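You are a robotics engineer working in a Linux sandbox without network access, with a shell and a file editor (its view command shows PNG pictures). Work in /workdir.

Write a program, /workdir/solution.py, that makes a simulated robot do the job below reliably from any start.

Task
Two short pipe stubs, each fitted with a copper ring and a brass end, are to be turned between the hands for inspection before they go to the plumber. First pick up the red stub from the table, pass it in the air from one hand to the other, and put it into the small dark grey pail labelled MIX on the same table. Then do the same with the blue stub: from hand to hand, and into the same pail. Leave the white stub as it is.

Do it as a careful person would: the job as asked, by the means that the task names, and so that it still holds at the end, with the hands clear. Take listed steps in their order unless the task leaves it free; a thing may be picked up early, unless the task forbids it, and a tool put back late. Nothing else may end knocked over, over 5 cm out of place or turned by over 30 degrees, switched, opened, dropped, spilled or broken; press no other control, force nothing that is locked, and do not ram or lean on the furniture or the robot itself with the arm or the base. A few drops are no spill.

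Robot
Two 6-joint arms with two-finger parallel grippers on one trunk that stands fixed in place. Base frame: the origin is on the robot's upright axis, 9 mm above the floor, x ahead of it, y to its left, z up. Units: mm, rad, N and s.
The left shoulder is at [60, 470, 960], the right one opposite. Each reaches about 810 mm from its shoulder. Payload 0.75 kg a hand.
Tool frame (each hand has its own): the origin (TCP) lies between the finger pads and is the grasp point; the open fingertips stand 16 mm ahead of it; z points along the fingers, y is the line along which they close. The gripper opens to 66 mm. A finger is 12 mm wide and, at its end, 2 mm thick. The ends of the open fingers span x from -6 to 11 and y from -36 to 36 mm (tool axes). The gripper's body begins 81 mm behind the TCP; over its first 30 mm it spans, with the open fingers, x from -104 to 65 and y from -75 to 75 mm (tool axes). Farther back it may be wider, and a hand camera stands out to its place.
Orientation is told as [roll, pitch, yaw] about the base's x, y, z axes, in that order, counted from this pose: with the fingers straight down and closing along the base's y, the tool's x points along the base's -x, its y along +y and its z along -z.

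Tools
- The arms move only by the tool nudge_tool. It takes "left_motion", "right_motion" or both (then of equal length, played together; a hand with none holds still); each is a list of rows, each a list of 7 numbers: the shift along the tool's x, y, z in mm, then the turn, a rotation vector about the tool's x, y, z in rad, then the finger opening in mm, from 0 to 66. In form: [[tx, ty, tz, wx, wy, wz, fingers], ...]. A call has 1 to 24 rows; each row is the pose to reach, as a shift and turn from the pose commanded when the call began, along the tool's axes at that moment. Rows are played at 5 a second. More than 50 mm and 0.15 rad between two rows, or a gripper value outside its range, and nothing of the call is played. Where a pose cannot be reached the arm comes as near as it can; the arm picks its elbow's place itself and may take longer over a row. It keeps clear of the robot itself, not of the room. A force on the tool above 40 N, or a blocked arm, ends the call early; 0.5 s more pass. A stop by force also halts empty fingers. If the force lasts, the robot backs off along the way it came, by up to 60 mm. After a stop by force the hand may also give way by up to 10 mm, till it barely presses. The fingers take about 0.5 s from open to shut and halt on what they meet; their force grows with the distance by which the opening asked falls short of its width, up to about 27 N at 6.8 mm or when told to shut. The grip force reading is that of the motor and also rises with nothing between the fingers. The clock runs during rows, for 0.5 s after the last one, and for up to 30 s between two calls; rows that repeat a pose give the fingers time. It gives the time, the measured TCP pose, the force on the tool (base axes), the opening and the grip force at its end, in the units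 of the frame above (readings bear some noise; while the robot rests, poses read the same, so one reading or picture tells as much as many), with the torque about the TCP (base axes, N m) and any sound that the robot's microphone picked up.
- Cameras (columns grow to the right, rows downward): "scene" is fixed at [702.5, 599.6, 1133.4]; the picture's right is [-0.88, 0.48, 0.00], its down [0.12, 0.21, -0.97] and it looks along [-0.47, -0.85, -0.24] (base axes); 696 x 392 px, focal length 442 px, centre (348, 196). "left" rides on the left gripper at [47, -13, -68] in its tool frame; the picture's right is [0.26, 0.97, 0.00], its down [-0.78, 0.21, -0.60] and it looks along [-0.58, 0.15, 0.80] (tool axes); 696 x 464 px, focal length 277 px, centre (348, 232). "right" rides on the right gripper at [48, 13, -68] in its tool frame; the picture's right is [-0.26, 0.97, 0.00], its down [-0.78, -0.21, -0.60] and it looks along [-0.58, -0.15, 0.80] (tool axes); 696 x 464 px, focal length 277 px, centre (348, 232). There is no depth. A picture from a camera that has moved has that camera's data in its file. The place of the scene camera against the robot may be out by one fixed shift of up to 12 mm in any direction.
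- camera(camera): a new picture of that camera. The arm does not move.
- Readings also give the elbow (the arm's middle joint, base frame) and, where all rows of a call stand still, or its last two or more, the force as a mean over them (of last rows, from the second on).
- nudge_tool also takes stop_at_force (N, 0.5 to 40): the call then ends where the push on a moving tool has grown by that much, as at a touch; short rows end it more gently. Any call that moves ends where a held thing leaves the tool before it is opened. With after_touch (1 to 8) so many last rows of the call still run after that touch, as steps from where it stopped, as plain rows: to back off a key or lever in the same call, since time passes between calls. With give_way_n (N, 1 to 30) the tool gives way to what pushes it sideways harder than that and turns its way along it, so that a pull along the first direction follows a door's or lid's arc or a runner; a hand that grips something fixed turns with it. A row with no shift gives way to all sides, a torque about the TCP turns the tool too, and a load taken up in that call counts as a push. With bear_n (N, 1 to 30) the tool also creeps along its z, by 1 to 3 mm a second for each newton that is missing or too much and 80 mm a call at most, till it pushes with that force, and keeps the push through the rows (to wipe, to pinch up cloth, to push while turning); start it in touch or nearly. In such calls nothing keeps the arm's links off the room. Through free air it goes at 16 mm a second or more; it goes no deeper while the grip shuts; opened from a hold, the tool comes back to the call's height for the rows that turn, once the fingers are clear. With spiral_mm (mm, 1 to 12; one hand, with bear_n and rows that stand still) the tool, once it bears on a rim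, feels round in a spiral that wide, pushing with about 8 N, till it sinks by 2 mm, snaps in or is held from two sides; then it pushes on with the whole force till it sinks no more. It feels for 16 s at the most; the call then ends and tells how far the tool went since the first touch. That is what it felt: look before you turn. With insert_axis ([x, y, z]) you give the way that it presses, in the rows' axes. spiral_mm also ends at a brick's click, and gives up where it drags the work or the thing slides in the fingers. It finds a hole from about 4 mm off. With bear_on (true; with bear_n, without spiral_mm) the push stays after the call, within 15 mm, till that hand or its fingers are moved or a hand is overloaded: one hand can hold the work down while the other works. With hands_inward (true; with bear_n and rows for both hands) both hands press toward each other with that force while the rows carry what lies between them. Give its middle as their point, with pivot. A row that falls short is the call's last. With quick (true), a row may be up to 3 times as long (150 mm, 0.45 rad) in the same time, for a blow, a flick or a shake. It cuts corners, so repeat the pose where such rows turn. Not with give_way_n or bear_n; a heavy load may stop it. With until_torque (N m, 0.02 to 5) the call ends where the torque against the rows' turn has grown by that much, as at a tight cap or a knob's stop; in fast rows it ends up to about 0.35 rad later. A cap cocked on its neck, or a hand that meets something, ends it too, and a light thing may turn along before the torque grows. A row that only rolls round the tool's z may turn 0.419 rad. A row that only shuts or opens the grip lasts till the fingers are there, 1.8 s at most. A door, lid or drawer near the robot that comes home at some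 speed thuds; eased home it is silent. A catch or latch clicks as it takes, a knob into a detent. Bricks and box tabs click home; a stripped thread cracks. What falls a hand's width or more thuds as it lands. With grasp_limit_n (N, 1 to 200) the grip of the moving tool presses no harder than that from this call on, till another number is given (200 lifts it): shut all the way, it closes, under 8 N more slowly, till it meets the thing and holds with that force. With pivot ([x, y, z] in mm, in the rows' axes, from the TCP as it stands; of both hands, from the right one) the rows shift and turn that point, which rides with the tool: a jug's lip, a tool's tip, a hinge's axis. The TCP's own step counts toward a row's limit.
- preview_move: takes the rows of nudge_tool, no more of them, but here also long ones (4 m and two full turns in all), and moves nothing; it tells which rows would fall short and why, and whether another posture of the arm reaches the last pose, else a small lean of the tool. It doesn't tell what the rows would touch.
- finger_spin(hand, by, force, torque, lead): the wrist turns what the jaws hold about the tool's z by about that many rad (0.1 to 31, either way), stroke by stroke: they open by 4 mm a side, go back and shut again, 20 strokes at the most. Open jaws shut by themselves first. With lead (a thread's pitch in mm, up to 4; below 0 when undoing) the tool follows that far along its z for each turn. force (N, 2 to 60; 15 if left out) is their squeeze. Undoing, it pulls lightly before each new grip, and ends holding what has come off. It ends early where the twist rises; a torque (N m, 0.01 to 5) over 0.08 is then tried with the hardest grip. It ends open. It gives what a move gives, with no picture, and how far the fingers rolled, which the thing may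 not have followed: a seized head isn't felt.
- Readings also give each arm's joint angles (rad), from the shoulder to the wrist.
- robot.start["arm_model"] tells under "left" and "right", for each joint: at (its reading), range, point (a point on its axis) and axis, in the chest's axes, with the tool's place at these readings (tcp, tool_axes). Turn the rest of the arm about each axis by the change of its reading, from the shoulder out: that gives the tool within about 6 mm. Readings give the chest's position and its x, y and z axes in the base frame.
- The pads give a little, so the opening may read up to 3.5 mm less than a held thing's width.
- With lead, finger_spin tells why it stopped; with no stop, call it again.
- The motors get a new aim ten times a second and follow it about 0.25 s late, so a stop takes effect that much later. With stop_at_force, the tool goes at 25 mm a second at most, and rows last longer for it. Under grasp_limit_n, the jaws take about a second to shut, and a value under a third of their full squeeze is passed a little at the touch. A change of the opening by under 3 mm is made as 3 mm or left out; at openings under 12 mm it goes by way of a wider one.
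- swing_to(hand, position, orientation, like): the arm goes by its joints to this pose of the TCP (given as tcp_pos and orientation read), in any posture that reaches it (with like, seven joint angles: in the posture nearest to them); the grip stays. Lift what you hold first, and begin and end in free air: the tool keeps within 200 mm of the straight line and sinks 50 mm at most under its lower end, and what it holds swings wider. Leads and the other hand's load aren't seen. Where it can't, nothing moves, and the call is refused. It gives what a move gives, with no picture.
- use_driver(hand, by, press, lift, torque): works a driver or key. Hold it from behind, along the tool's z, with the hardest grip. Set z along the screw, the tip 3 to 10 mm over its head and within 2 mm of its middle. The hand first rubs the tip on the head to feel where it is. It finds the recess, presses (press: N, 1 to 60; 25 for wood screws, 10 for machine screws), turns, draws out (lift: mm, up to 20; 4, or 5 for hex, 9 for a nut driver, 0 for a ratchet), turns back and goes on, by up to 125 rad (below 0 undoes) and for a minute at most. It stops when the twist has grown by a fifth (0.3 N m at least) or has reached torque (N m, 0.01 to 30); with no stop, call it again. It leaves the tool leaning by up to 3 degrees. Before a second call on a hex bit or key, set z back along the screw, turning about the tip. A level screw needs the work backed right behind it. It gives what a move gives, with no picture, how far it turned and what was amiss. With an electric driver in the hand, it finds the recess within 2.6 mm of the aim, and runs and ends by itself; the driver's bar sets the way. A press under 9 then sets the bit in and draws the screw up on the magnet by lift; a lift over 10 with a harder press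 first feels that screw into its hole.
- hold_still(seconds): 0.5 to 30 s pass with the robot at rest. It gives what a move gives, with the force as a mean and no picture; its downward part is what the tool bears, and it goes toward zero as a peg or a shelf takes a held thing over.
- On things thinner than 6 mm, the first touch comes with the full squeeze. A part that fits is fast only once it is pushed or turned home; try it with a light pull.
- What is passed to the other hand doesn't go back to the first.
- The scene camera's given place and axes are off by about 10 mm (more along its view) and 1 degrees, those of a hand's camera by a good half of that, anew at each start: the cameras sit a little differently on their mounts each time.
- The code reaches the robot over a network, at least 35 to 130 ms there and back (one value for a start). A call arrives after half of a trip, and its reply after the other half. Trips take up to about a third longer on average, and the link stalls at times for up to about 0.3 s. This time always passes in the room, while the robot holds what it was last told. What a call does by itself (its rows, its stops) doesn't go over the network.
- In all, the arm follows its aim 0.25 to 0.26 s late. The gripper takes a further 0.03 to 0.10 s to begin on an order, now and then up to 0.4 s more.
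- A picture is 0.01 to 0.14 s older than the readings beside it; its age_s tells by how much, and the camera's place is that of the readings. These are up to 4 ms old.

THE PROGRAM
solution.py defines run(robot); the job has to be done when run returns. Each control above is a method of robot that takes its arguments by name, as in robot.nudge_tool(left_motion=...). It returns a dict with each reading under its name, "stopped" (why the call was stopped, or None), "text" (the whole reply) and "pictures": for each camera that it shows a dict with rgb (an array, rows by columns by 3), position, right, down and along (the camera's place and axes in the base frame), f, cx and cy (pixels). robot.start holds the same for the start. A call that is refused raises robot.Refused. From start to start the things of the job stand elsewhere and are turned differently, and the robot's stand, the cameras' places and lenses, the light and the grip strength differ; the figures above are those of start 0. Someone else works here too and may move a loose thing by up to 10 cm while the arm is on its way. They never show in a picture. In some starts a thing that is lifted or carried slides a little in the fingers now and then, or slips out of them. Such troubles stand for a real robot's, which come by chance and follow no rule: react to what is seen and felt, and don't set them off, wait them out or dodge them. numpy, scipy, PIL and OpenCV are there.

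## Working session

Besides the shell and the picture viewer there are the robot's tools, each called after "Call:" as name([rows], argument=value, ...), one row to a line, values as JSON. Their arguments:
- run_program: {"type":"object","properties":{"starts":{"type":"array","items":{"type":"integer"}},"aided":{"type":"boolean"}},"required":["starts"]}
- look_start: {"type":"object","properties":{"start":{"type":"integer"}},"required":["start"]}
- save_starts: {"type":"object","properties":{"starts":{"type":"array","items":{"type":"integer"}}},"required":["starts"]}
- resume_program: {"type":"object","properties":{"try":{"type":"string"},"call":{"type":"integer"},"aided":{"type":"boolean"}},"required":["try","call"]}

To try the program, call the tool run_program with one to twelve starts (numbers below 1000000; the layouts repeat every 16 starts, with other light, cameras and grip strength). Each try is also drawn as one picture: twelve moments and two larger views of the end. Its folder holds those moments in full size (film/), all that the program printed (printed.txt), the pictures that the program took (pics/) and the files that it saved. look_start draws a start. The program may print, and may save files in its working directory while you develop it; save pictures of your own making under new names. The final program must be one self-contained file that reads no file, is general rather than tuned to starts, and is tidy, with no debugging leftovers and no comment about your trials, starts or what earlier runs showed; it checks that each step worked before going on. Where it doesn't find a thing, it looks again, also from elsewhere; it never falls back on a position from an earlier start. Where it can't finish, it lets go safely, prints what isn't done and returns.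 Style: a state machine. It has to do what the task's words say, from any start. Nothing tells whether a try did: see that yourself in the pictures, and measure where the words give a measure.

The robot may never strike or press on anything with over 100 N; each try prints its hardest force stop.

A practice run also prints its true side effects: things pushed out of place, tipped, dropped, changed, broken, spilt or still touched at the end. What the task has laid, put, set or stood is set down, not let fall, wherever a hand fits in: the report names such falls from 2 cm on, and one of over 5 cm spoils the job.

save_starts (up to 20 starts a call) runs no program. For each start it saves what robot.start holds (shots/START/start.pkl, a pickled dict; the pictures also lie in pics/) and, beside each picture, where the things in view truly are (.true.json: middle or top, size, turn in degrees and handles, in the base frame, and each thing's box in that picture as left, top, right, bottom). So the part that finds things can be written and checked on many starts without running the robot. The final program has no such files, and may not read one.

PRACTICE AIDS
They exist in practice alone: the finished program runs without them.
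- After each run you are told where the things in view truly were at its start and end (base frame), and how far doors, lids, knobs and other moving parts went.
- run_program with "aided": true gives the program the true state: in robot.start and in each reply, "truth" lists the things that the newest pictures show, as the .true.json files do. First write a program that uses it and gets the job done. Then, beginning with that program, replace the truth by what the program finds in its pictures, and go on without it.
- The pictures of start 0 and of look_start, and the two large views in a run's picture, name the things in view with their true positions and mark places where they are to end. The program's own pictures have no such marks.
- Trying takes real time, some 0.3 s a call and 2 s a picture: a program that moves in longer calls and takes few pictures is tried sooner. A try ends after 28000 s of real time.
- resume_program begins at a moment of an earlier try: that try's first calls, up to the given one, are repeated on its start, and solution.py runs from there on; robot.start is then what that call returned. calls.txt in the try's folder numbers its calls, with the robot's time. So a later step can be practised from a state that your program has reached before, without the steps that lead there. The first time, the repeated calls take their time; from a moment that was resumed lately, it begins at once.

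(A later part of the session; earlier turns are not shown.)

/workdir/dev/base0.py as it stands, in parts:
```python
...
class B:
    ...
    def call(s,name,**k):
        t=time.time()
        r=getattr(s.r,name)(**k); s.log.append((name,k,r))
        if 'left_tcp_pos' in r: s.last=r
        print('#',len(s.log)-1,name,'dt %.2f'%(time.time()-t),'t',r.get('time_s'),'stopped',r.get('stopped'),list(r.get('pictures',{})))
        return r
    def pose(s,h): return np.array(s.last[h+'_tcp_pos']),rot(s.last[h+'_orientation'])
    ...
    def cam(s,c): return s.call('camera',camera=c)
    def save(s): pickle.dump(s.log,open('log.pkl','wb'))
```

```bash
cd /workdir && ls runs/002_start0 runs/002_start0/pics | head -30; head -c 9000 runs/002_start0/printed.txt
```

```text
runs/002_start0:
calls.txt
film
film.png
log.pkl
pics
printed.txt
solution.py

runs/002_start0/pics:
000_left.json
000_left.png
000_right.json
000_right.png
000_scene.json
000_scene.png
004_right.json
004_right.png
007_left.json
007_left.png
008_scene.json
008_scene.png
010_left.json
010_left.png
012_left.json
012_left.png
013_scene.json
013_scene.png
015_left.json
015_left.png
/workdir/runs/002_start0 ['.link', 'solution.py', 'printed.txt', 'pics'] ['Refused', '__class__', '__copy__', '__deepcopy__', '__delattr__', '__dict__', '__dir__', '__doc__', '__eq__', '__firstlineno__', '__format__', '__ge__', '__getattr__', '__getattribute__', '__getstate__', '__gt__', '__hash__', '__init__', '__init_subclass__', '__le__', '__lt__', '__module__', '__ne__', '__new__', '__reduce__', '__reduce_ex__', '__repr__', '__setattr__', '__sizeof__', '__static_attributes__', '__str__', '__subclasshook__', '__weakref__', '_answer', '_n', 'start'] True
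# 1 preview_move dt 0.24 t None stopped None []
{'stopped': None, 'text': 'left hand would fall short: row 2 (row 2: joint 2 at its end (1 is at the shoulder); short by 365.0 mm and 0.0 rad; no clear posture reaches the last pose from here)', 'left hand would fall short': 'row 2 (row 2: joint 2 at its end (1 is at the shoulder); short by 365.0 mm and 0.0 rad; no clear posture reaches the last pose from here)', 'truth': [{'name': 'pipe stub with ring', 'centre': [443.0, 114.0, 761.0], 'size': [113.0, 22.0, 22.0], 'yaw': -115.0, 'tilt': 2, 'foot_top_z': [749.0, 774.0]}, {'name': 'mixing pail', 'centre': [487.0, -67.0, 814.0], 'size': [144.0, 140.0, 125.0], 'yaw': -86.0, 'tilt': 0, 'foot_top_z': [751.0, 876.0]}, {'name': 'pipe stub with ring', 'centre': [359.0, 59.0, 761.0], 'size': [113.0, 22.0, 22.0], 'yaw': -87.0, 'tilt': 2, 'foot_top_z': [749.0, 774.0]}, {'name': 'socket case right catch', 'centre': [301.0, 314.0, 808.0], 'handles': [[296.0, 314.0, 823.0]], 'moves': 'turns', 'axis': [0.06, -1.0, 0.0], 'pivot': [302.0, 314.0, 777.0], 'now': 0.0, 'shut_open': [0.0, 80.0]}, {'name': 'pipe stub with ring', 'centre': [387.0, -90.0, 761.0], 'size': [113.0, 22.0, 22.0], 'yaw': -87.0, 'tilt': 2, 'foot_top_z': [749.0, 774.0]}, {'name': 'socket case lid', 'centre': [388.0, 397.0, 824.0], 'handles': [[275.0, 391.0, 824.0]], 'moves': 'turns', 'axis': [-0.06, 1.0, 0.0], 'pivot': [477.0, 402.0, 812.0], 'now': -0.0, 'shut_open': [0.0, 100.0]}, {'name': 'socket case', 'centre': [389.0, 397.0, 781.0], 'size': [260.0, 170.0, 60.0], 'yaw': -87.0, 'tilt': 0, 'foot_top_z': [751.0, 811.0]}, {'name': 'socket case left catch', 'centre': [292.0, 470.0, 808.0], 'handles': [[287.0, 470.0, 823.0]], 'moves': 'turns', 'axis': [0.06, -1.0, 0.0], 'pivot': [293.0, 470.0, 777.0], 'now': 0.0, 'shut_open':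 [0.0, 80.0]}], 'pictures': {}}
# 2 preview_move dt 0.15 t None stopped None []
{'stopped': None, 'text': 'every row is in reach', 'every row is in reach': '', 'truth': [{'name': 'pipe stub with ring', 'centre': [443.0, 114.0, 761.0], 'size': [113.0, 22.0, 22.0], 'yaw': -115.0, 'tilt': 2, 'foot_top_z': [749.0, 774.0]}, {'name': 'mixing pail', 'centre': [487.0, -67.0, 814.0], 'size': [144.0, 140.0, 125.0], 'yaw': -86.0, 'tilt': 0, 'foot_top_z': [751.0, 876.0]}, {'name': 'pipe stub with ring', 'centre': [359.0, 59.0, 761.0], 'size': [113.0, 22.0, 22.0], 'yaw': -87.0, 'tilt': 2, 'foot_top_z': [749.0, 774.0]}, {'name': 'socket case right catch', 'centre': [301.0, 314.0, 808.0], 'handles': [[296.0, 314.0, 823.0]], 'moves': 'turns', 'axis': [0.06, -1.0, 0.0], 'pivot': [302.0, 314.0, 777.0], 'now': 0.0, 'shut_open': [0.0, 80.0]}, {'name': 'pipe stub with ring', 'centre': [387.0, -90.0, 761.0], 'size': [113.0, 22.0, 22.0], 'yaw': -87.0, 'tilt': 2, 'foot_top_z': [749.0, 774.0]}, {'name': 'socket case lid', 'centre': [388.0, 397.0, 824.0], 'handles': [[275.0, 391.0, 824.0]], 'moves': 'turns', 'axis': [-0.06, 1.0, 0.0], 'pivot': [477.0, 402.0, 812.0], 'now': -0.0, 'shut_open': [0.0, 100.0]}, {'name': 'socket case', 'centre': [389.0, 397.0, 781.0], 'size': [260.0, 170.0, 60.0], 'yaw': -87.0, 'tilt': 0, 'foot_top_z': [751.0, 811.0]}, {'name': 'socket case left catch', 'centre': [292.0, 470.0, 808.0], 'handles': [[287.0, 470.0, 823.0]], 'moves': 'turns', 'axis': [0.06, -1.0, 0.0], 'pivot': [293.0, 470.0, 777.0], 'now': 0.0, 'shut_open': [0.0, 80.0]}], 'pictures': {}}
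# 3 nudge_tool dt 2.09 t 1.9 stopped None []
   err [ 2.8  2.8 -5.7] [-0.5  0.8  0. ] F [13.6, 11.2, 7.8] w 65.9 0.1 [0.684, -0.012, 0.0, 1.606, 0.002, 1.566, 0.684]
time_s: 1.9
left_tcp_pos: [326.9, 138.1, 1062.3]
left_orientation: [0.009, 0.005, 0.0]
left_ft_force: [-3.6, 4.3, -3.4]
left_moment: [-0.11, -0.14, 0.02]
left_width: 65.9
left_grasp_force: 0.1
left_joint angles: [0.894, 0.239, 0.0, 1.25, -0.002, 1.665, 0.894]
left_elbow: [141.0, 369.0, 1236.8]
right_tcp_pos: [332.8, -247.2, 1054.3]
right_orientation: [-0.009, 0.014, 0.0]
right_ft_force: [13.6, 11.2, 7.8]
right_moment: [-0.29, 0.22, -0.03]
right_width: 65.9
right_grasp_force: 0.1
right_joint angles: [0.684, -0.012, 0.0, 1.606, 0.002, 1.566, 0.684]
right_elbow: [103.1, -435.0, 1261.0]
right joints allow a turn about the tool's z of: [2.269, -3.665]
chest position: [-0.2, 0.2, 960.0]
chest axes: [[1.0, 0.0, 0.0], [0.0, 1.0, 0.0], [0.0, 0.0, 1.0]]
['stopped', 'text', 'time_s', 'left_tcp_pos', 'left_orientation', 'left_ft_force', 'left_moment', 'left_width', 'left_grasp_force', 'left_joint angles', 'left_elbow', 'right_tcp_pos', 'right_orientation', 'right_ft_force', 'right_moment', 'right_width', 'right_grasp_force', 'right_joint angles', 'right_elbow', "right joints allow a turn about the tool's z of", 'chest position', 'chest axes', 'truth', 'pictures']
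# 4 camera dt 0.56 t None stopped None ['right']
taken
['stopped', 'text', 'taken', 'truth', 'pictures']
# 5 nudge_tool dt 1.89 t 3.8 stopped None []
   err [-3.2  1.1  3.4] [0.2 0.  0. ] F [-14.5, 15.9, -3.1] w 65.9 0.1 [0.829, 0.648, 0.0, 0.956, 0.0, 1.539, 0.827]
# 6 nudge_tool dt 0.84 t 4.6 stopped None []
   err [ 1.  -0.6 -0.6] [0.1 0.  0. ] F [-16.6, 16.5, -4.7] w 65.9 0.0 [0.826, 0.667, 0.0, 0.937, 0.0, 1.539, 0.824]
# 7 camera dt 0.49 t None stopped None ['left']
# 8 camera dt 0.45 t None stopped None ['scene']
# 9 nudge_tool dt 1.64 t 6.1 stopped None []
   err [ 1.  -0.8 -0.5] [0. 0. 0.] F [-15.9, 16.5, -5.3] w 40.2 0.1 [0.826, 0.667, 0.0, 0.935, 0.0, 1.539, 0.824]
# 10 camera dt 0.49 t None stopped None ['left']
# 11 nudge_tool dt 1.27 t 7.4 stopped None []
   err [ 0.8 -0.1 -2.3] [ 0.1  0.1 -0. ] F [6.4, -7.5, 4.4] w 19.9 0.1 [0.824, 0.667, 0.0, 0.941, 0.0, 1.538, 0.824]
# 12 camera dt 0.46 t None stopped None ['left']
# 13 camera dt 0.43 t None stopped None ['scene']
# 14 nudge_tool dt 0.78 t 8.4 stopped None []
   err [ 0.5 -0.4 -5.3] [-0.1  0.4  0. ] F [6.8, -8.7, 1.9] w 0.0 21.2 [0.824, 0.667, 0.0, 0.951, 0.007, 1.527, 0.822]
# 15 camera dt 0.44 t None stopped None ['left']
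# 16 nudge_tool dt 1.93 t 10.3 stopped None []
   err [ 2.2  1.4 -9.5] [ 0.7  0.7 -0.2] F [12.2, -13.7, -1.8] w 65.9 0.2 [0.848, 0.62, 0.0, 1.049, 0.002, 1.491, 1.644]
# 17 camera dt 0.62 t None stopped None ['left']
# 18 camera dt 0.40 t None stopped None ['scene']
# 19 nudge_tool dt 1.81 t 12.3 stopped None []
   err [-1.7  0.  -1. ] [ 0.3 -0.1  0.1] F [6.1, -5.3, -4.5] w 65.9 0.1 [0.859, 0.597, 0.0, 1.059, -0.003, 1.489, 2.429]
# 20 camera dt 0.76 t None stopped None ['left']
# 21 camera dt 0.40 t None stopped None ['scene']
# 22 nudge_tool dt 1.35 t 14.1 stopped None []
   err [ 2.8 -0.2  7. ] [-0.3 -0.5  0.5] F [10.7, -12.9, -1.3] w 65.9 0.1 [0.915, 0.588, 0.0, 1.393, -0.003, 1.15, 2.492]
# 23 camera dt 0.49 t None stopped None ['left']
# 24 nudge_tool dt 1.05 t 15.2 stopped None []
   err [ 2.4 -4.1 15.9] [-1.5 -1.2  0.2] F [2.1, -2.6, 4.4] w 65.9 0.2 [0.918, 0.63, 0.0, 1.433, 0.0, 1.044, 2.491]
# 25 camera dt 0.51 t None stopped None ['left']
# 26 camera dt 0.40 t None stopped None ['scene']
# 27 nudge_tool dt 0.84 t 16.1 stopped None []
   err [-1.1 -0.7 -1.4] [-0.1  0.1 -0.1] F [-5.0, 6.2, 3.6] w 65.9 0.1 [0.918, 0.665, 0.0, 1.433, 0.003, 1.042, 2.484]
# 28 nudge_tool dt 0.77 t 16.9 stopped None []
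   err [-1.7  0.  -1.7] [ 0.1  0.2 -0.2] F [-7.7, 9.0, 1.6] w 65.9 0.0 [0.918, 0.665, 0.0, 1.435, 0.003, 1.045, 2.484]
# 29 nudge_tool dt 0.80 t 17.7 stopped None []
   err [-1.7  0.1 -0.2] [ 0.2  0.3 -0.2] F [-11.0, 13.6, 1.2] w 65.9 0.0 [0.913, 0.67, 0.0, 1.421, 0.003, 1.058, 2.475]
# 30 nudge_tool dt 0.81 t 18.5 stopped None []
   err [ 0.8 -1.3 -0.7] [ 0.3  0.1 -0.2] F [2.6, -4.9, 2.9] w 65.9 0.1 [0.909, 0.67, 0.0, 1.421, -0.002, 1.054, 2.475]
# 31 nudge_tool dt 0.83 t 19.3 stopped None []
   err [ 1.8  3.1 -4.8] [0.3 0.  0.3] F [7.1, -7.8, 1.1] w 65.9 0.1 [0.911, 0.67, 0.0, 1.436, -0.002, 1.038, 2.487]
# 32 camera dt 0.46 t None stopped None ['left']
# 33 nudge_tool dt 1.78 t 21.0 stopped None []
   err [ -1.1   3.  -15.7] [1.2 0.8 0.1] F [1.6, -1.4, -8.0] w 65.9 0.1 [0.915, 0.511, 0.0, 1.255, -0.002, 1.4, 2.485]
# 34 nudge_tool dt 3.05 t 24.0 stopped None []
   err [-2.  -2.5 20.4] [-1.8 -1.1  0.2] F [-12.5, 15.8, -5.3] w 65.9 0.0 [0.901, 0.545, 0.0, 1.079, 0.003, 1.482, 0.904]
# 35 nudge_tool dt 1.61 t 25.6 stopped None []
   err [ 1.7 -2.3  5.3] [-0.3 -0.3 -0.5] F [1.8, -3.1, 4.9] w 65.9 0.1 [0.897, 0.695, 0.0, 1.279, 0.0, 1.161, 0.888]
# 36 camera dt 0.51 t None stopped None ['left']
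# 37 nudge_tool dt 2.94 t 28.3 stopped None []
   err [  0.6  -1.1 -19
```

```bash
cd /workdir && cat > dev/sheet.py <<'E'
import sys
from PIL import Image, ImageDraw
def sheet(files,out,cols=3,scale=1.0):
    W,H=int(696*scale),int(464*scale)
    rows=(len(files)+cols-1)//cols
    im=Image.new('RGB',(W*cols,H*rows))
    for i,f in enumerate(files):
        a=Image.open(f) if isinstance(f,str) else Image.fromarray(f)
        a=a.convert('RGB').resize((int(a.width*scale),int(a.height*scale)),Image.LANCZOS)
        if isinstance(f,str): ImageDraw.Draw(a).text((3,3),f.split('/')[-1],fill=(255,255,0))
        im.paste(a,(W*(i%cols),H*(i//cols)))
    im.save(out)
if __name__=='__main__':
    sheet(sys.argv[4:],sys.argv[1],int(sys.argv[2]),float(sys.argv[3]))
E
cd runs/002_start0/pics; python3 /workdir/dev/sheet.py /workdir/pics/a.png 3 0.9 007_left.png 012_left.png 015_left.png 023_left.png 032_left.png 036_left.png 008_scene.png 018_scene.png 026_scene.png 039_right.png 044_right.png 040_scene.png
```

```text
Traceback (most recent call last):
  File "/workdir/dev/sheet.py", line 14, in <module>
    sheet(sys.argv[4:],sys.argv[1],int(sys.argv[2]),float(sys.argv[3]))
    ~~~~~^^^^^^^^^^^^^^^^^^^^^^^^^^^^^^^^^^^^^^^^^^^^^^^^^^^^^^^^^^^^^^
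  File "/workdir/dev/sheet.py", line 8, in sheet
    a=Image.open(f) if isinstance(f,str) else Image.fromarray(f)
      ~~~~~~~~~~^^^
FileNotFoundError: [Errno 2] No such file or directory: '036_left.png'
```

View /workdir/pics/a.png

```text
The path /workdir/pics/a.png does not exist. Please provide a valid path.
```

```bash
cd /workdir && ls runs/002_start0/pics | grep png | tr '\n' ' '; cat > dev/lg.py <<'E'
import pickle,sys,glob
sys.path.insert(0,'/workdir/dev')
from sheet import sheet
def load(run):
    d=glob.glob(f'/workdir/runs/{int(run):03d}_*')[0]
    return pickle.load(open(d+'/log.pkl','rb'))
def pic(L,i): return list(L[i][2]['pictures'].values())[0]
if __name__=='__main__':
    L=load(sys.argv[1])
    sheet([pic(L,int(i))['rgb'] for i in sys.argv[4:]],'/workdir/pics/a.png',int(sys.argv[2]),float(sys.argv[3]))
E
python3 dev/lg.py 2 3 0.9 7 12 15 23 32 36 8 18 26 39 44 40
```

```text
000_left.png 000_right.png 000_scene.png 004_right.png 007_left.png 008_scene.png 010_left.png 012_left.png 013_scene.png 015_left.png 017_left.png 018_scene.png 020_left.png 021_scene.png 023_left.png 025_left.png 026_scene.png 032_left.png 037_left.png 041_right.png 042_scene.png 044_right.png 046_right.png 048_right.png 
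```

View /workdir/pics/a.png

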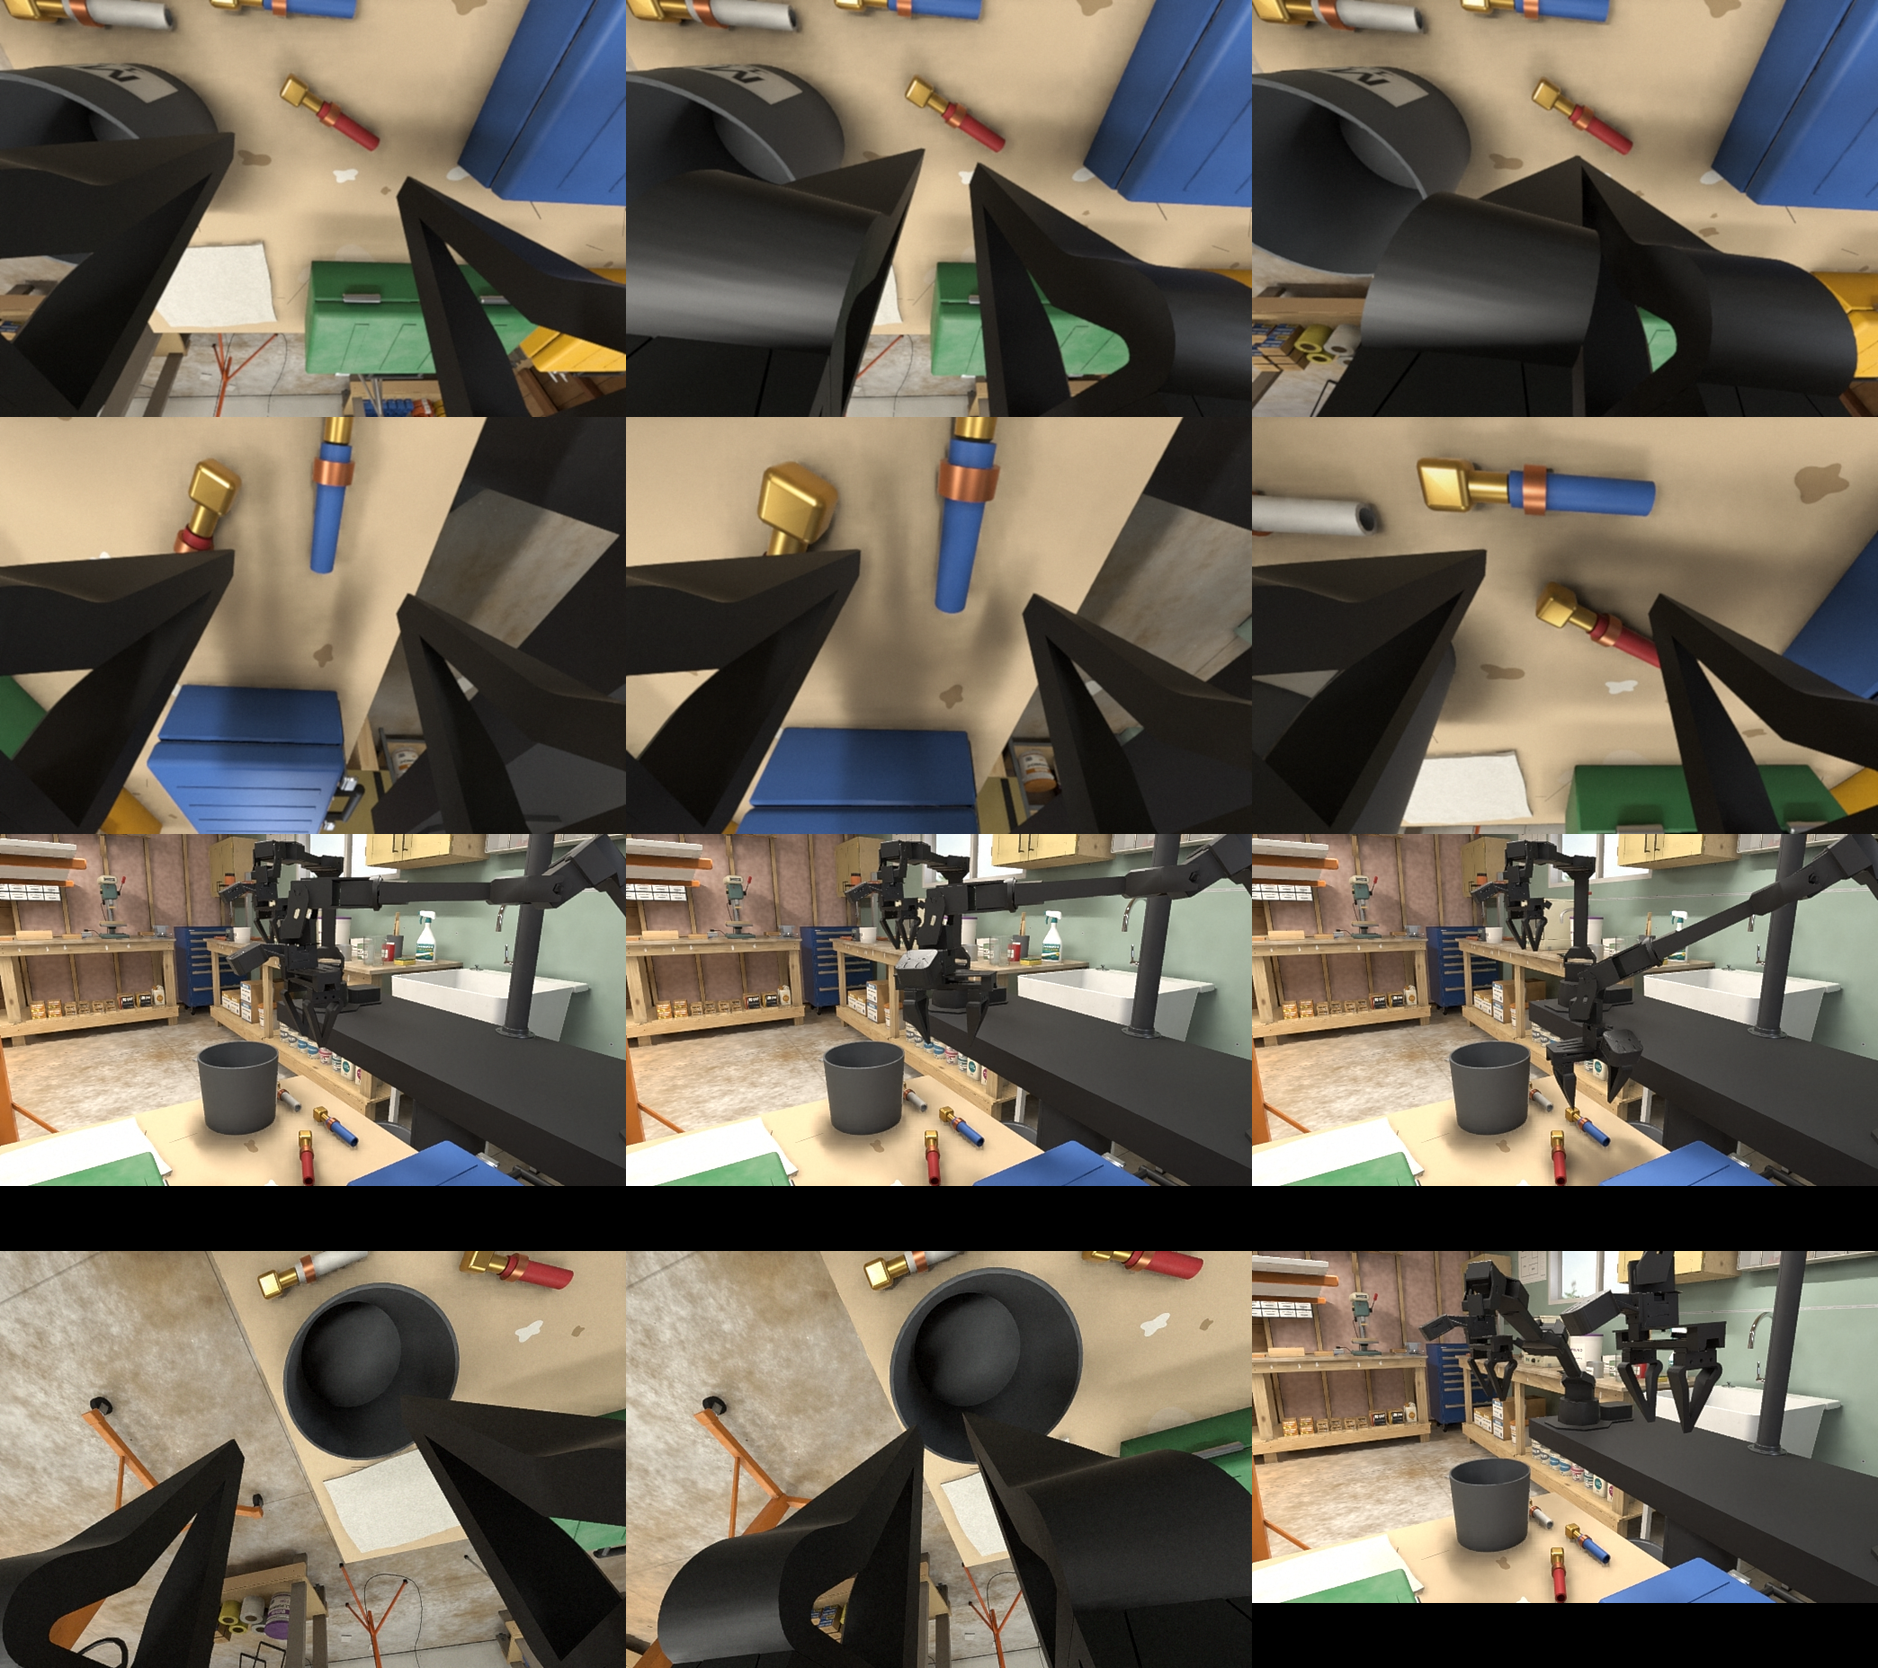

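```bash
cd /workdir && cat > dev/kin.py <<'E'
import numpy as np
from scipy.spatial.transform import Rotation as Rot
R0=np.diag([-1.,1,-1])
def rot(o): return Rot.from_euler('xyz',o).as_matrix()@R0
def rx(a): c,s=np.cos(a),np.sin(a); return np.array([[1,0,0],[0,c,-s],[0,s,c]])
def ry(a): c,s=np.cos(a),np.sin(a); return np.array([[c,0,s],[0,1,0],[-s,0,c]])
def rz(a): c,s=np.cos(a),np.sin(a); return np.array([[c,-s,0],[s,c,0],[0,0,1]])
L1,OFF,L2,L3=305.85,0.19595,300.,199.74
def fk(h,q):
    m=1 if h=='right' else -1
    S=np.array([60,-470.*m,960]); A=rz(m*q[0]); F=A@ry(q[1]+q[2])
    w=S+L1*(A@ry(q[1]+OFF))[:,2]+L2*F[:,2]
    R=F@rz(m*q[3])@ry(q[4])@rz(m*q[5])
    return w+L3*R[:,2],R
def ik(h,p,R):
    m=1 if h=='right' else -1
    w=np.array(p)-L3*R[:,2]-[60,-470.*m,960]
    d=np.linalg.norm(w); c=(d*d-L1*L1-L2*L2)/(2*L1*L2)
    if abs(c)>1: return None
    e=np.arccos(c); hd=np.arctan2(w[1],w[0])
    a=np.arctan2(np.hypot(w[0],w[1]),w[2])-np.arctan2(L2*np.sin(e),L1+L2*c)
    M=(rz(hd)@ry(a+e)).T@R
    return np.array([m*hd,a-OFF,e+OFF,m*np.arctan2(M[1,2],M[0,2]),np.arccos(np.clip(M[2,2],-1,1)),m*np.arctan2(M[2,1],-M[2,0])])
def q6(r,h): return np.delete(np.array(r[h+'_joint angles']),2)
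E
python3 - <<'E'
import sys; sys.path.insert(0,'/workdir/dev')
from kin import *; from lg import *
L=load(2)
np.set_printoptions(precision=3,suppress=True)
for n,k,r in L[::4]:
    if 'left_tcp_pos' in r:
        for h in ('left','right'):
            p,R=fk(h,q6(r,h)); print(h,p-r[h+'_tcp_pos'],ik(h,r[h+'_tcp_pos'],rot(r[h+'_orientation']))-q6(r,h))
for s in range(0,16,3):
    r=pickle.load(open(f'/workdir/shots/{s}/start.pkl','rb'))
    for h in ('left','right'):
        R=rot(r[h+'_orientation']); c=r['pictures'][h]
        print(s,h,R.T@(c['position']-r[h+'_tcp_pos']),R.T@c['right'],R.T@c['down'],R.T@c['along'])
E
cat dev/base0.py dev/kin.py > solution.py; cat >> solution.py <<'E'
def run(robot):
    b=B(robot); rng=np.random.default_rng(1)
    H=('left','right')
    cmd={h:(b.pose(h)[0],R0) for h in H}; rec=[]
    def goq(qs,w=66):
        rows={}
        q0={h:ik(h,*cmd[h]) for h in qs}
        n=max(int(np.ceil(max(np.abs(qs[h]-q0[h]).sum()/.14,np.linalg.norm(fk(h,qs[h])[0]-cmd[h][0])/30,1))) for h in qs)
        for k0 in range(0,n,24):
            for h in qs:
                p0,Ra=cmd[h]; rr=[]
                for i in range(k0,min(n,k0+24)):
                    p,R=fk(h,q0[h]+(qs[h]-q0[h])*(i+1)/n)
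                    rr.append([*map(float,Ra.T@(p-p0)),*map(float,Rot.from_matrix(Ra.T@R).as_rotvec()),w])
                rows[h+'_motion']=rr; cmd[h]=(p,R)
            r=b.call('nudge_tool',**rows)
        rec.append({h:(ik(h,*cmd[h]),q6(r,h),r[h+'_ft_force'],r[h+'_moment']) for h in H})
    try:
        home={'left':ik('left',[380,180,950],R0),'right':ik('right',[330,-300,980],R0)}
        goq(home)
        for w in (66,44,30,16):
            goq(home,w); goq(home,w); b.cam('left'); b.cam('right')
        q={h:home[h].copy() for h in H}
        for i in range(24):
            amp=0.07 if i<16 else 0.025
            q={h:home[h]+rng.uniform(-amp,amp,6) for h in H}; goq(q)
            if i%6==5: goq(q)
        if abs(robot.start['left_tcp_pos'][0]-326.9)<1:
            goq({'left':ik('left',[380,150,980],R0),'right':ik('right',[380,-160,1100],rx(0.7)@rz(1.57)@R0)})
            for yaw,w in ((0,66),(0,24),(0.8,24),(1.57,24),(1.57,66),(-1.57,66),(-1.57,24)):
                goq({'left':ik('left',[380,60,990],rot([0,0,yaw]))},w);goq({'left':ik('left',[380,60,990],rot([0,0,yaw]))},w); b.cam('right'); b.cam('scene')
    finally:
        b.save(); pickle.dump(rec,open('rec.pkl','wb'))
E
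sed -i "s/^        print('#',len/        0 and print('#',len/" solution.py
```

```text
left [0.052 0.347 0.453] [ 0.     0.001  0.001  0.    -0.002  0.   ]
right [ 0.066 -0.42   0.111] [ 0.    -0.     0.     0.    -0.002  0.   ]
left [-0.08   0.119 -0.058] [ 0.     0.    -0.001 -0.001 -0.     0.   ]
right [ 0.112 -0.106  0.729] [ 0.001  0.001  0.001 -0.001 -0.001  0.003]
left [-0.031 -0.04   0.032] [ 0.     0.001 -0.001 -0.001  0.002  0.002]
right [-0.208 -0.366  0.135] [ 0.001  0.001 -0.001 -0.001 -0.001  0.003]
left [ 0.076  0.23  -0.164] [ 0.001  0.    -0.001 -0.002  0.001  0.001]
right [-0.208 -0.366  0.135] [ 0.001  0.001 -0.001 -0.001 -0.001  0.003]
0 left [ 46.542 -11.984 -68.479] [ 0.256  0.967 -0.001] [-0.776  0.205 -0.597] [-0.577  0.153  0.802]
0 right [ 47.848  12.012 -68.333] [-0.257  0.966  0.001] [-0.776 -0.206 -0.597] [-0.576 -0.154  0.803]
3 left [ 46.516 -12.11  -68.293] [ 0.257  0.966 -0.001] [-0.776  0.206 -0.596] [-0.576  0.155  0.803]
3 right [ 47.95   12.017 -67.89 ] [-0.256  0.967  0.   ] [-0.775 -0.206 -0.597] [-0.577 -0.153  0.802]
6 left [ 46.579 -11.98  -68.171] [0.258 0.966 0.001] [-0.776  0.207 -0.596] [-0.576  0.153  0.803]
6 right [ 48.097  12.134 -68.225] [-0.255  0.967  0.001] [-0.776 -0.204 -0.597] [-0.577 -0.153  0.802]
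9 left [ 46.603 -12.195 -68.088] [ 0.256  0.967 -0.001] [-0.776  0.205 -0.597] [-0.577  0.153  0.802]
9 right [ 47.915  12.286 -68.285] [-0.255  0.967 -0.001] [-0.775 -0.205 -0.597] [-0.578 -0.151  0.802]
12 left [ 46.717 -12.221 -68.47 ] [ 0.256  0.967 -0.001] [-0.776  0.205 -0.597] [-0.577  0.154  0.802]
12 right [ 47.837  12.179 -68.456] [-0.256  0.967  0.   ] [-0.776 -0.205 -0.597] [-0.577 -0.153  0.802]
15 left [ 46.677 -12.324 -68.063] [0.257 0.966 0.001] [-0.776  0.206 -0.597] [-0.577  0.153  0.802]
15 right [ 47.941  11.881 -68.309] [-0.255  0.967  0.   ] [-0.776 -0.204 -0.596] [-0.577 -0.152  0.803]
```

Call:
run_program(starts=[0,7,9,12], aided=true)

```text
start 0: the program ran to its end; ended at 67 s after 74 calls; force stops 0; side effects: none; picture: runs/003_start0/film.png
truly, at the start (base frame, mm): pipe stub with ring middle [443.0, 114.0, 761.0], turned -115.0 degrees; mixing pail middle [487.0, -67.0, 814.0], turned -86.0 degrees; pipe stub with ring middle [359.0, 59.0, 761.0], turned -87.0 degrees; socket case right catch middle [301.0, 314.0, 808.0], turned to 0.0 degrees (shut 0.0, open 80.0); pipe stub with ring middle [387.0, -90.0, 761.0], turned -87.0 degrees; socket case lid middle [388.0, 397.0, 824.0], turned to -0.0 degrees (shut 0.0, open 100.0); socket case middle [389.0, 397.0, 781.0], turned -87.0 degrees; socket case left catch middle [292.0, 470.0, 808.0], turned to 0.0 degrees (shut 0.0, open 80.0)
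truly, at the end (base frame, mm): pipe stub with ring middle [443.0, 114.0, 761.0], turned -115.0 degrees; mixing pail middle [487.0, -67.0, 814.0], turned -86.0 degrees; pipe stub with ring middle [359.0, 59.0, 761.0], turned -87.0 degrees; pipe stub with ring middle [387.0, -90.0, 761.0], turned -87.0 degrees; socket case right catch middle [301.0, 314.0, 808.0], turned to 0.0 degrees (shut 0.0, open 80.0); socket case lid middle [388.0, 397.0, 824.0], turned to -0.0 degrees (shut 0.0, open 100.0); socket case middle [389.0, 397.0, 781.0], turned -87.0 degrees; marking case lid middle [738.0, 287.0, 834.0], turned to -0.0 degrees (shut 0.0, open 100.0); cotton rag middle [747.0, -35.0, 754.0], its own corners [[630.0, 48.0, 756.0], [662.0, -147.0, 754.0], [858.0, -115.0, 754.0], [826.0, 80.0, 755.0]], 100% lying open
truly, parts that move: socket case right catch turns from 0 (shut) to 80 (open) degrees: 0 at the start, 0 to 0 on the way, 0 at the end; socket case lid turns from 0 (shut) to 100 (open) degrees: -0 at the start, -0 to -0 on the way, -0 at the end; socket case left catch turns from 0 (shut) to 80 (open) degrees: 0 at the start, 0 to 0 on the way, 0 at the end; marking case lid turns from 0 (shut) to 100 (open) degrees: -0 at the start, -0 to -0 on the way, -0 at the end; marking case left catch turns from 0 (shut) to 80 (open) degrees: 0 at the start, 0 to 0 on the way, 0 at the end

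start 7: the program ran to its end; ended at 41 s after 45 calls; force stops 0; side effects: none; picture: runs/003_start7/film.png
truly, at the start (base frame, mm): pipe stub with ring middle [416.0, 95.0, 780.0], turned 78.0 degrees; mixing pail middle [550.0, 36.0, 832.0], turned -94.0 degrees; pipe stub with ring middle [350.0, 65.0, 780.0], turned 86.0 degrees; socket case right catch middle [329.0, 337.0, 826.0], turned to 0.0 degrees (shut 0.0, open 80.0); large wrench socket middle [366.0, 329.0, 789.0], turned -95.0 degrees; socket case lid middle [420.0, 415.0, 842.0], turned to -0.0 degrees (shut 0.0, open 100.0); pipe stub with ring middle [390.0, -71.0, 780.0], turned -90.0 degrees; socket case middle [422.0, 415.0, 800.0], turned -90.0 degrees; socket case left catch middle [329.0, 493.0, 826.0], turned to 0.0 degrees (shut 0.0, open 80.0)
truly, at the end (base frame, mm): pipe stub with ring middle [416.0, 95.0, 780.0], turned 78.0 degrees; mixing pail middle [550.0, 36.0, 832.0], turned -94.0 degrees; pipe stub with ring middle [350.0, 65.0, 780.0], turned 86.0 degrees; socket case right catch middle [329.0, 337.0, 826.0], turned to 0.0 degrees (shut 0.0, open 80.0); socket case lid middle [420.0, 415.0, 842.0], turned to -0.0 degrees (shut 0.0, open 100.0); pipe stub with ring middle [390.0, -71.0, 780.0], turned -90.0 degrees; socket case middle [422.0, 415.0, 800.0], turned -90.0 degrees; marking case lid middle [763.0, 284.0, 852.0], turned to -0.0 degrees (shut 0.0, open 100.0); marking case middle [762.0, 284.0, 805.0], turned 90.0 degrees; chalk line reel middle [794.0, 215.0, 792.0], turned 90.0 degrees
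truly, parts that move: socket case right catch turns from 0 (shut) to 80 (open) degrees: 0 at the start, 0 to 0 on the way, 0 at the end; socket case lid turns from 0 (shut) to 100 (open) degrees: -0 at the start, -0 to -0 on the way, -0 at the end; socket case left catch turns from 0 (shut) to 80 (open) degrees: 0 at the start, 0 to 0 on the way, 0 at the end; marking case lid turns from 0 (shut) to 100 (open) degrees: -0 at the start, -0 to -0 on the way, -0 at the end

start 9: the program ran to its end; ended at 41 s after 45 calls; force stops 0; side effects: none; picture: runs/003_start9/film.png
truly, at the start (base frame, mm): pipe stub with ring middle [374.0, 65.0, 773.0], turned -96.0 degrees; mixing pail middle [472.0, 2.0, 826.0], turned -95.0 degrees; pipe stub with ring middle [310.0, 21.0, 773.0], turned -96.0 degrees; socket case right catch middle [293.0, 282.0, 820.0], turned to 0.0 degrees (shut 0.0, open 80.0); pipe stub with ring middle [314.0, -130.0, 773.0], turned -96.0 degrees; socket case lid middle [391.0, 351.0, 836.0], turned to -0.0 degrees (shut 0.0, open 100.0); socket case middle [393.0, 351.0, 793.0], turned -96.0 degrees; socket case left catch middle [308.0, 438.0, 820.0], turned to 0.0 degrees (shut 0.0, open 80.0)
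truly, at the end (base frame, mm): pipe stub with ring middle [374.0, 65.0, 773.0], turned -96.0 degrees; mixing pail middle [472.0, 2.0, 826.0], turned -95.0 degrees; pipe stub with ring middle [310.0, 21.0, 773.0], turned -96.0 degrees; socket case right catch middle [293.0, 282.0, 820.0], turned to 0.0 degrees (shut 0.0, open 80.0); socket case lid middle [391.0, 351.0, 836.0], turned to -0.0 degrees (shut 0.0, open 100.0); socket case middle [393.0, 351.0, 793.0], turned -96.0 degrees; pipe stub with ring middle [314.0, -130.0, 773.0], turned -96.0 degrees; socket case left catch middle [308.0, 438.0, 820.0], turned to 0.0 degrees (shut 0.0, open 80.0); marking case lid middle [720.0, 187.0, 846.0], turned to -0.0 degrees (shut 0.0, open 100.0); marking case middle [718.0, 187.0, 798.0], turned 84.0 degrees; cotton rag middle [679.0, -132.0, 766.0], its own corners [[576.0, -33.0, 768.0], [577.0, -230.0, 766.0], [776.0, -229.0, 766.0], [774.0, -32.0, 767.0]], 100% lying open
truly, parts that move: socket case right catch turns from 0 (shut) to 80 (open) degrees: 0 at the start, 0 to 0 on the way, 0 at the end; socket case lid turns from 0 (shut) to 100 (open) degrees: -0 at the start, -0 to -0 on the way, -0 at the end; socket case left catch turns from 0 (shut) to 80 (open) degrees: 0 at the start, 0 to 0 on the way, 0 at the end; marking case lid turns from 0 (shut) to 100 (open) degrees: -0 at the start, -0 to -0 on the way, -0 at the end; marking case right catch turns from 0 (shut) to 80 (open) degrees: 0 at the start, 0 to 0 on the way, 0 at the end

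start 12: the program ran to its end; ended at 39 s after 45 calls; force stops 0; side effects: none; picture: runs/003_start12/film.png
truly, at the start (base frame, mm): pipe stub with ring middle [337.0, 99.0, 761.0], turned -87.0 degrees; mixing pail middle [457.0, 15.0, 814.0], turned -165.0 degrees; pipe stub with ring middle [290.0, 36.0, 761.0], turned 107.0 degrees; socket case lid middle [310.0, 384.0, 824.0], turned to -0.0 degrees (shut 0.0, open 100.0); socket case right catch middle [223.0, 301.0, 808.0], turned to 0.0 degrees (shut 0.0, open 80.0); large wrench socket middle [291.0, 298.0, 770.0], turned -90.0 degrees; large wrench socket middle [261.0, 295.0, 770.0], turned -91.0 degrees; pipe stub with ring middle [308.0, -103.0, 761.0], turned -87.0 degrees; socket case middle [311.0, 384.0, 781.0], turned -87.0 degrees; socket case left catch middle [214.0, 457.0, 808.0], turned to 0.0 degrees (shut 0.0, open 80.0); marking case lid middle [660.0, 273.0, 834.0], turned to -0.0 degrees (shut 0.0, open 100.0); marking case middle [658.0, 273.0, 786.0], turned 93.0 degrees
truly, at the end (base frame, mm): pipe stub with ring middle [337.0, 99.0, 761.0], turned -87.0 degrees; mixing pail middle [457.0, 15.0, 814.0], turned -165.0 degrees; pipe stub with ring middle [290.0, 36.0, 761.0], turned 107.0 degrees; socket case right catch middle [223.0, 301.0, 808.0], turned to 0.0 degrees (shut 0.0, open 80.0); socket case lid middle [310.0, 384.0, 824.0], turned to -0.0 degrees (shut 0.0, open 100.0); socket case middle [311.0, 384.0, 781.0], turned -87.0 degrees; pipe stub with ring middle [308.0, -103.0, 761.0], turned -87.0 degrees; marking case lid middle [660.0, 273.0, 834.0], turned to -0.0 degrees (shut 0.0, open 100.0); marking case middle [658.0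, 273.0, 786.0], turned 93.0 degrees; socket case left catch middle [214.0, 457.0, 808.0], turned to 0.0 degrees (shut 0.0, open 80.0); chalk line reel middle [694.0, 205.0, 774.0], turned 93.0 degrees; marking case left catch middle [756.0, 182.0, 818.0], turned to 0.0 degrees (shut 0.0, open 80.0); cotton rag middle [668.0, -49.0, 754.0], its own corners [[551.0, 34.0, 756.0], [583.0, -161.0, 754.0], [779.0, -129.0, 754.0], [747.0, 65.0, 755.0]], 100% lying open; marking case right catch middle [746.0, 374.0, 818.0], turned to 0.0 degrees (shut 0.0, open 80.0)
truly, parts that move: socket case lid turns from 0 (shut) to 100 (open) degrees: -0 at the start, -0 to -0 on the way, -0 at the end; socket case right catch turns from 0 (shut) to 80 (open) degrees: 0 at the start, 0 to 0 on the way, 0 at the end; socket case left catch turns from 0 (shut) to 80 (open) degrees: 0 at the start, 0 to 0 on the way, 0 at the end; marking case lid turns from 0 (shut) to 100 (open) degrees: -0 at the start, -0 to -0 on the way, -0 at the end; marking case left catch turns from 0 (shut) to 80 (open) degrees: 0 at the start, 0 to 0 on the way, 0 at the end; marking case right catch turns from 0 (shut) to 80 (open) degrees: 0 at the start, 0 to 0 on the way, 0 at the end
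```

```bash
cd /workdir && cat > dev/lg.py <<'E'
import pickle,sys,glob
sys.path.insert(0,'/workdir/dev')
from sheet import sheet
def folder(run):
    a,b=str(run).split('_'); return glob.glob(f'/workdir/runs/{int(a):03d}_*start{b}')[0]
def load(run): return pickle.load(open(folder(run)+'/log.pkl','rb'))
def pic(L,i): return list(L[i][2]['pictures'].values())[0]
if __name__=='__main__':
    L=load(sys.argv[1])
    sheet([pic(L,int(i))['rgb'] for i in sys.argv[4:]],'/workdir/pics/a.png',int(sys.argv[2]),float(sys.argv[3]))
E
python3 - <<'E'
import sys; sys.path.insert(0,'/workdir/dev')
from kin import *; from lg import *
np.set_printoptions(precision=1,suppress=True,linewidth=200)
for s in (0,7,9,12):
    rec=pickle.load(open(folder(f'3_{s}')+'/rec.pkl','rb'))
    for h in ('left','right'):
        c=np.array([r[h][0] for r in rec[:37]]); m=np.array([r[h][1] for r in rec[:37]])
        e=(c-m)[1:]*1000; d=np.diff(m,axis=0)*1000
        out=''
        for j in range(6):
            p=e[d[:,j]>6,j]; n=e[d[:,j]<-6,j]
            out+=' | b %4.1f c %5.1f sd %.1f %.1f'%((p.mean()-n.mean())/2,(p.mean()+n.mean())/2,p.std(),n.std())
        print(s,h[0],out)
        if s==0 and h=='left':
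            for a,b in list(zip(d,e))[8:]: print(np.round(a).astype(int),np.round(b).astype(int))
L=load('3_0')
idx=[i for i,l in enumerate(L) if l[0]=='camera'];print(idx)
sheet([pic(L,i)['rgb'] for i in idx[8::2]+[idx[11],idx[15]]],'/workdir/pics/a.png',3,0.9)
E
```

```text
0 l  | b  3.4 c   0.4 sd 1.2 1.4 | b 19.1 c  -7.9 sd 1.3 1.2 | b  6.5 c   3.3 sd 2.7 2.8 | b  3.9 c  -0.0 sd 2.0 1.6 | b  5.3 c -12.0 sd 3.2 3.1 | b  2.0 c   0.8 sd 3.4 3.1
[ -1  65 -39  58 -23  -6] [  1   9  -3   5 -21  -5]
[-21   0   5 -61 -22  -8] [ -4 -13  14  -4 -24   0]
[ 82   3  35 -28  -7  78] [  3 -25  13   0 -13   1]
[-124  -24    2  -25   64  -19] [ -2 -29  -1  -5 -10   4]
[ 12   5  18  91 -54  -2] [  1   7  12   5 -19  -1]
[ 14 -82   1  -4  77 -71] [  5 -25   6   0  -5  -3]
[ 0 -2  0  0  0  0] [  5 -23   6   0  -5  -3]
[ 87  25  -1 -94 -11  80] [  5  10  -1  -4 -17   6]
[  0 -12  21  12 -41 -77] [ -4 -28  11   4 -18  -1]
[-101   41  -49   81   31   12] [ -5  11  -2   2 -10   3]
[115 -17 -18 -84 -45  46] [  5 -27  -1  -6 -20   3]
[-51  44  58  33  14 -53] [-2 13  7  2 -8  1]
[49  1  3 54 22 75] [ 3  3 13  3 -9  3]
[2 0 0 0 2 2] [  1   3  13   3 -11   1]
[ -59   -1  -50    4   -7 -101] [ -5   5  -7   1 -14  -6]
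[-46 -23 -16   8 -16 112] [ -3 -27   0   3 -17  -2]
[ -1  44  68 -59  23 -86] [-1 13  6 -6 -5  1]
[ 71 -37 -63  63 -79 -10] [  5 -27  -8   8 -13   0]
[-36  -2   4 -47  48  21] [-1 -4  5 -5  0  5]
[20  2 24 -9 24 -4] [ 4 -7 10 -4 -3 -2]
[ 0  0  2 -2  0 -2] [ 4 -7  8 -2 -3  0]
[-34  -7   2  11 -16  26] [ -3 -27  10   2 -19   9]
[ -2  -2 -13   0   6   4] [  0 -26  -2   0 -10   5]
[  0   0  -3   3  -4 -24] [  3 -17  -3   0 -15  -6]
[ 14   0  -2  -5 -10 -18] [  5  -1   2  -6 -17   3]
[22 -3 -2 17 27 18] [  3 -29   0   6  -8  -2]
[  4   0   0 -33  -8 -14] [  4  -1   2  -3 -14   0]
[2 0 0 0 0 0] [  2  -1   2  -3 -14   0]
0 r  | b  3.7 c   3.0 sd 1.8 2.4 | b 18.0 c  -4.5 sd 1.3 1.3 | b  9.3 c   7.1 sd 2.8 1.8 | b  3.8 c  -2.3 sd 2.3 2.4 | b  5.0 c -16.4 sd 2.7 2.3 | b  4.0 c   6.1 sd 3.5 2.5
7 l  | b  3.3 c  -0.3 sd 1.7 1.6 | b 20.4 c -11.8 sd 2.7 2.8 | b  6.1 c   3.5 sd 2.6 5.7 | b  3.6 c   1.3 sd 1.7 1.7 | b  2.7 c -10.1 sd 4.2 3.5 | b  2.9 c   0.2 sd 2.6 3.5
7 r  | b  3.8 c   6.4 sd 2.0 2.9 | b 15.2 c  -1.1 sd 3.3 3.1 | b  7.8 c   6.5 sd 2.5 3.7 | b  2.1 c  -6.1 sd 1.5 3.0 | b  6.1 c -19.0 sd 2.5 2.9 | b  4.2 c  10.4 sd 4.0 3.8
9 l  | b  3.0 c  -0.4 sd 1.9 1.7 | b 21.2 c -13.2 sd 1.6 3.6 | b  6.8 c   3.2 sd 4.4 4.3 | b  2.8 c  -1.5 sd 3.0 1.8 | b  4.3 c -12.6 sd 2.6 3.8 | b  4.8 c   1.5 sd 2.4 4.3
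9 r  | b  3.4 c   5.0 sd 2.2 3.0 | b 17.3 c  -5.8 sd 1.7 3.5 | b  8.4 c   4.3 sd 2.1 2.7 | b  2.6 c  -8.2 sd 2.0 2.4 | b  4.5 c -13.8 sd 2.0 3.1 | b  2.5 c   8.5 sd 2.5 2.7
12 l  | b  3.1 c  -1.1 sd 1.8 2.9 | b 17.4 c -14.6 sd 1.7 2.9 | b  8.1 c   6.0 sd 4.9 2.2 | b  3.1 c  -0.7 sd 1.9 1.8 | b  4.4 c -14.5 sd 3.9 2.6 | b  2.9 c   0.6 sd 3.4 3.5
12 r  | b  3.7 c   3.0 sd 2.4 2.5 | b 13.1 c  -1.4 sd 1.8 3.5 | b  8.2 c   6.8 sd 4.5 2.6 | b  3.1 c  -0.9 sd 2.0 2.8 | b  4.2 c -15.9 sd 3.0 3.6 | b  3.2 c   3.7 sd 3.4 3.6
[4, 5, 8, 9, 12, 13, 16, 17, 49, 50, 53, 54, 57, 58, 61, 62, 65, 66, 69, 70, 73, 74]
```

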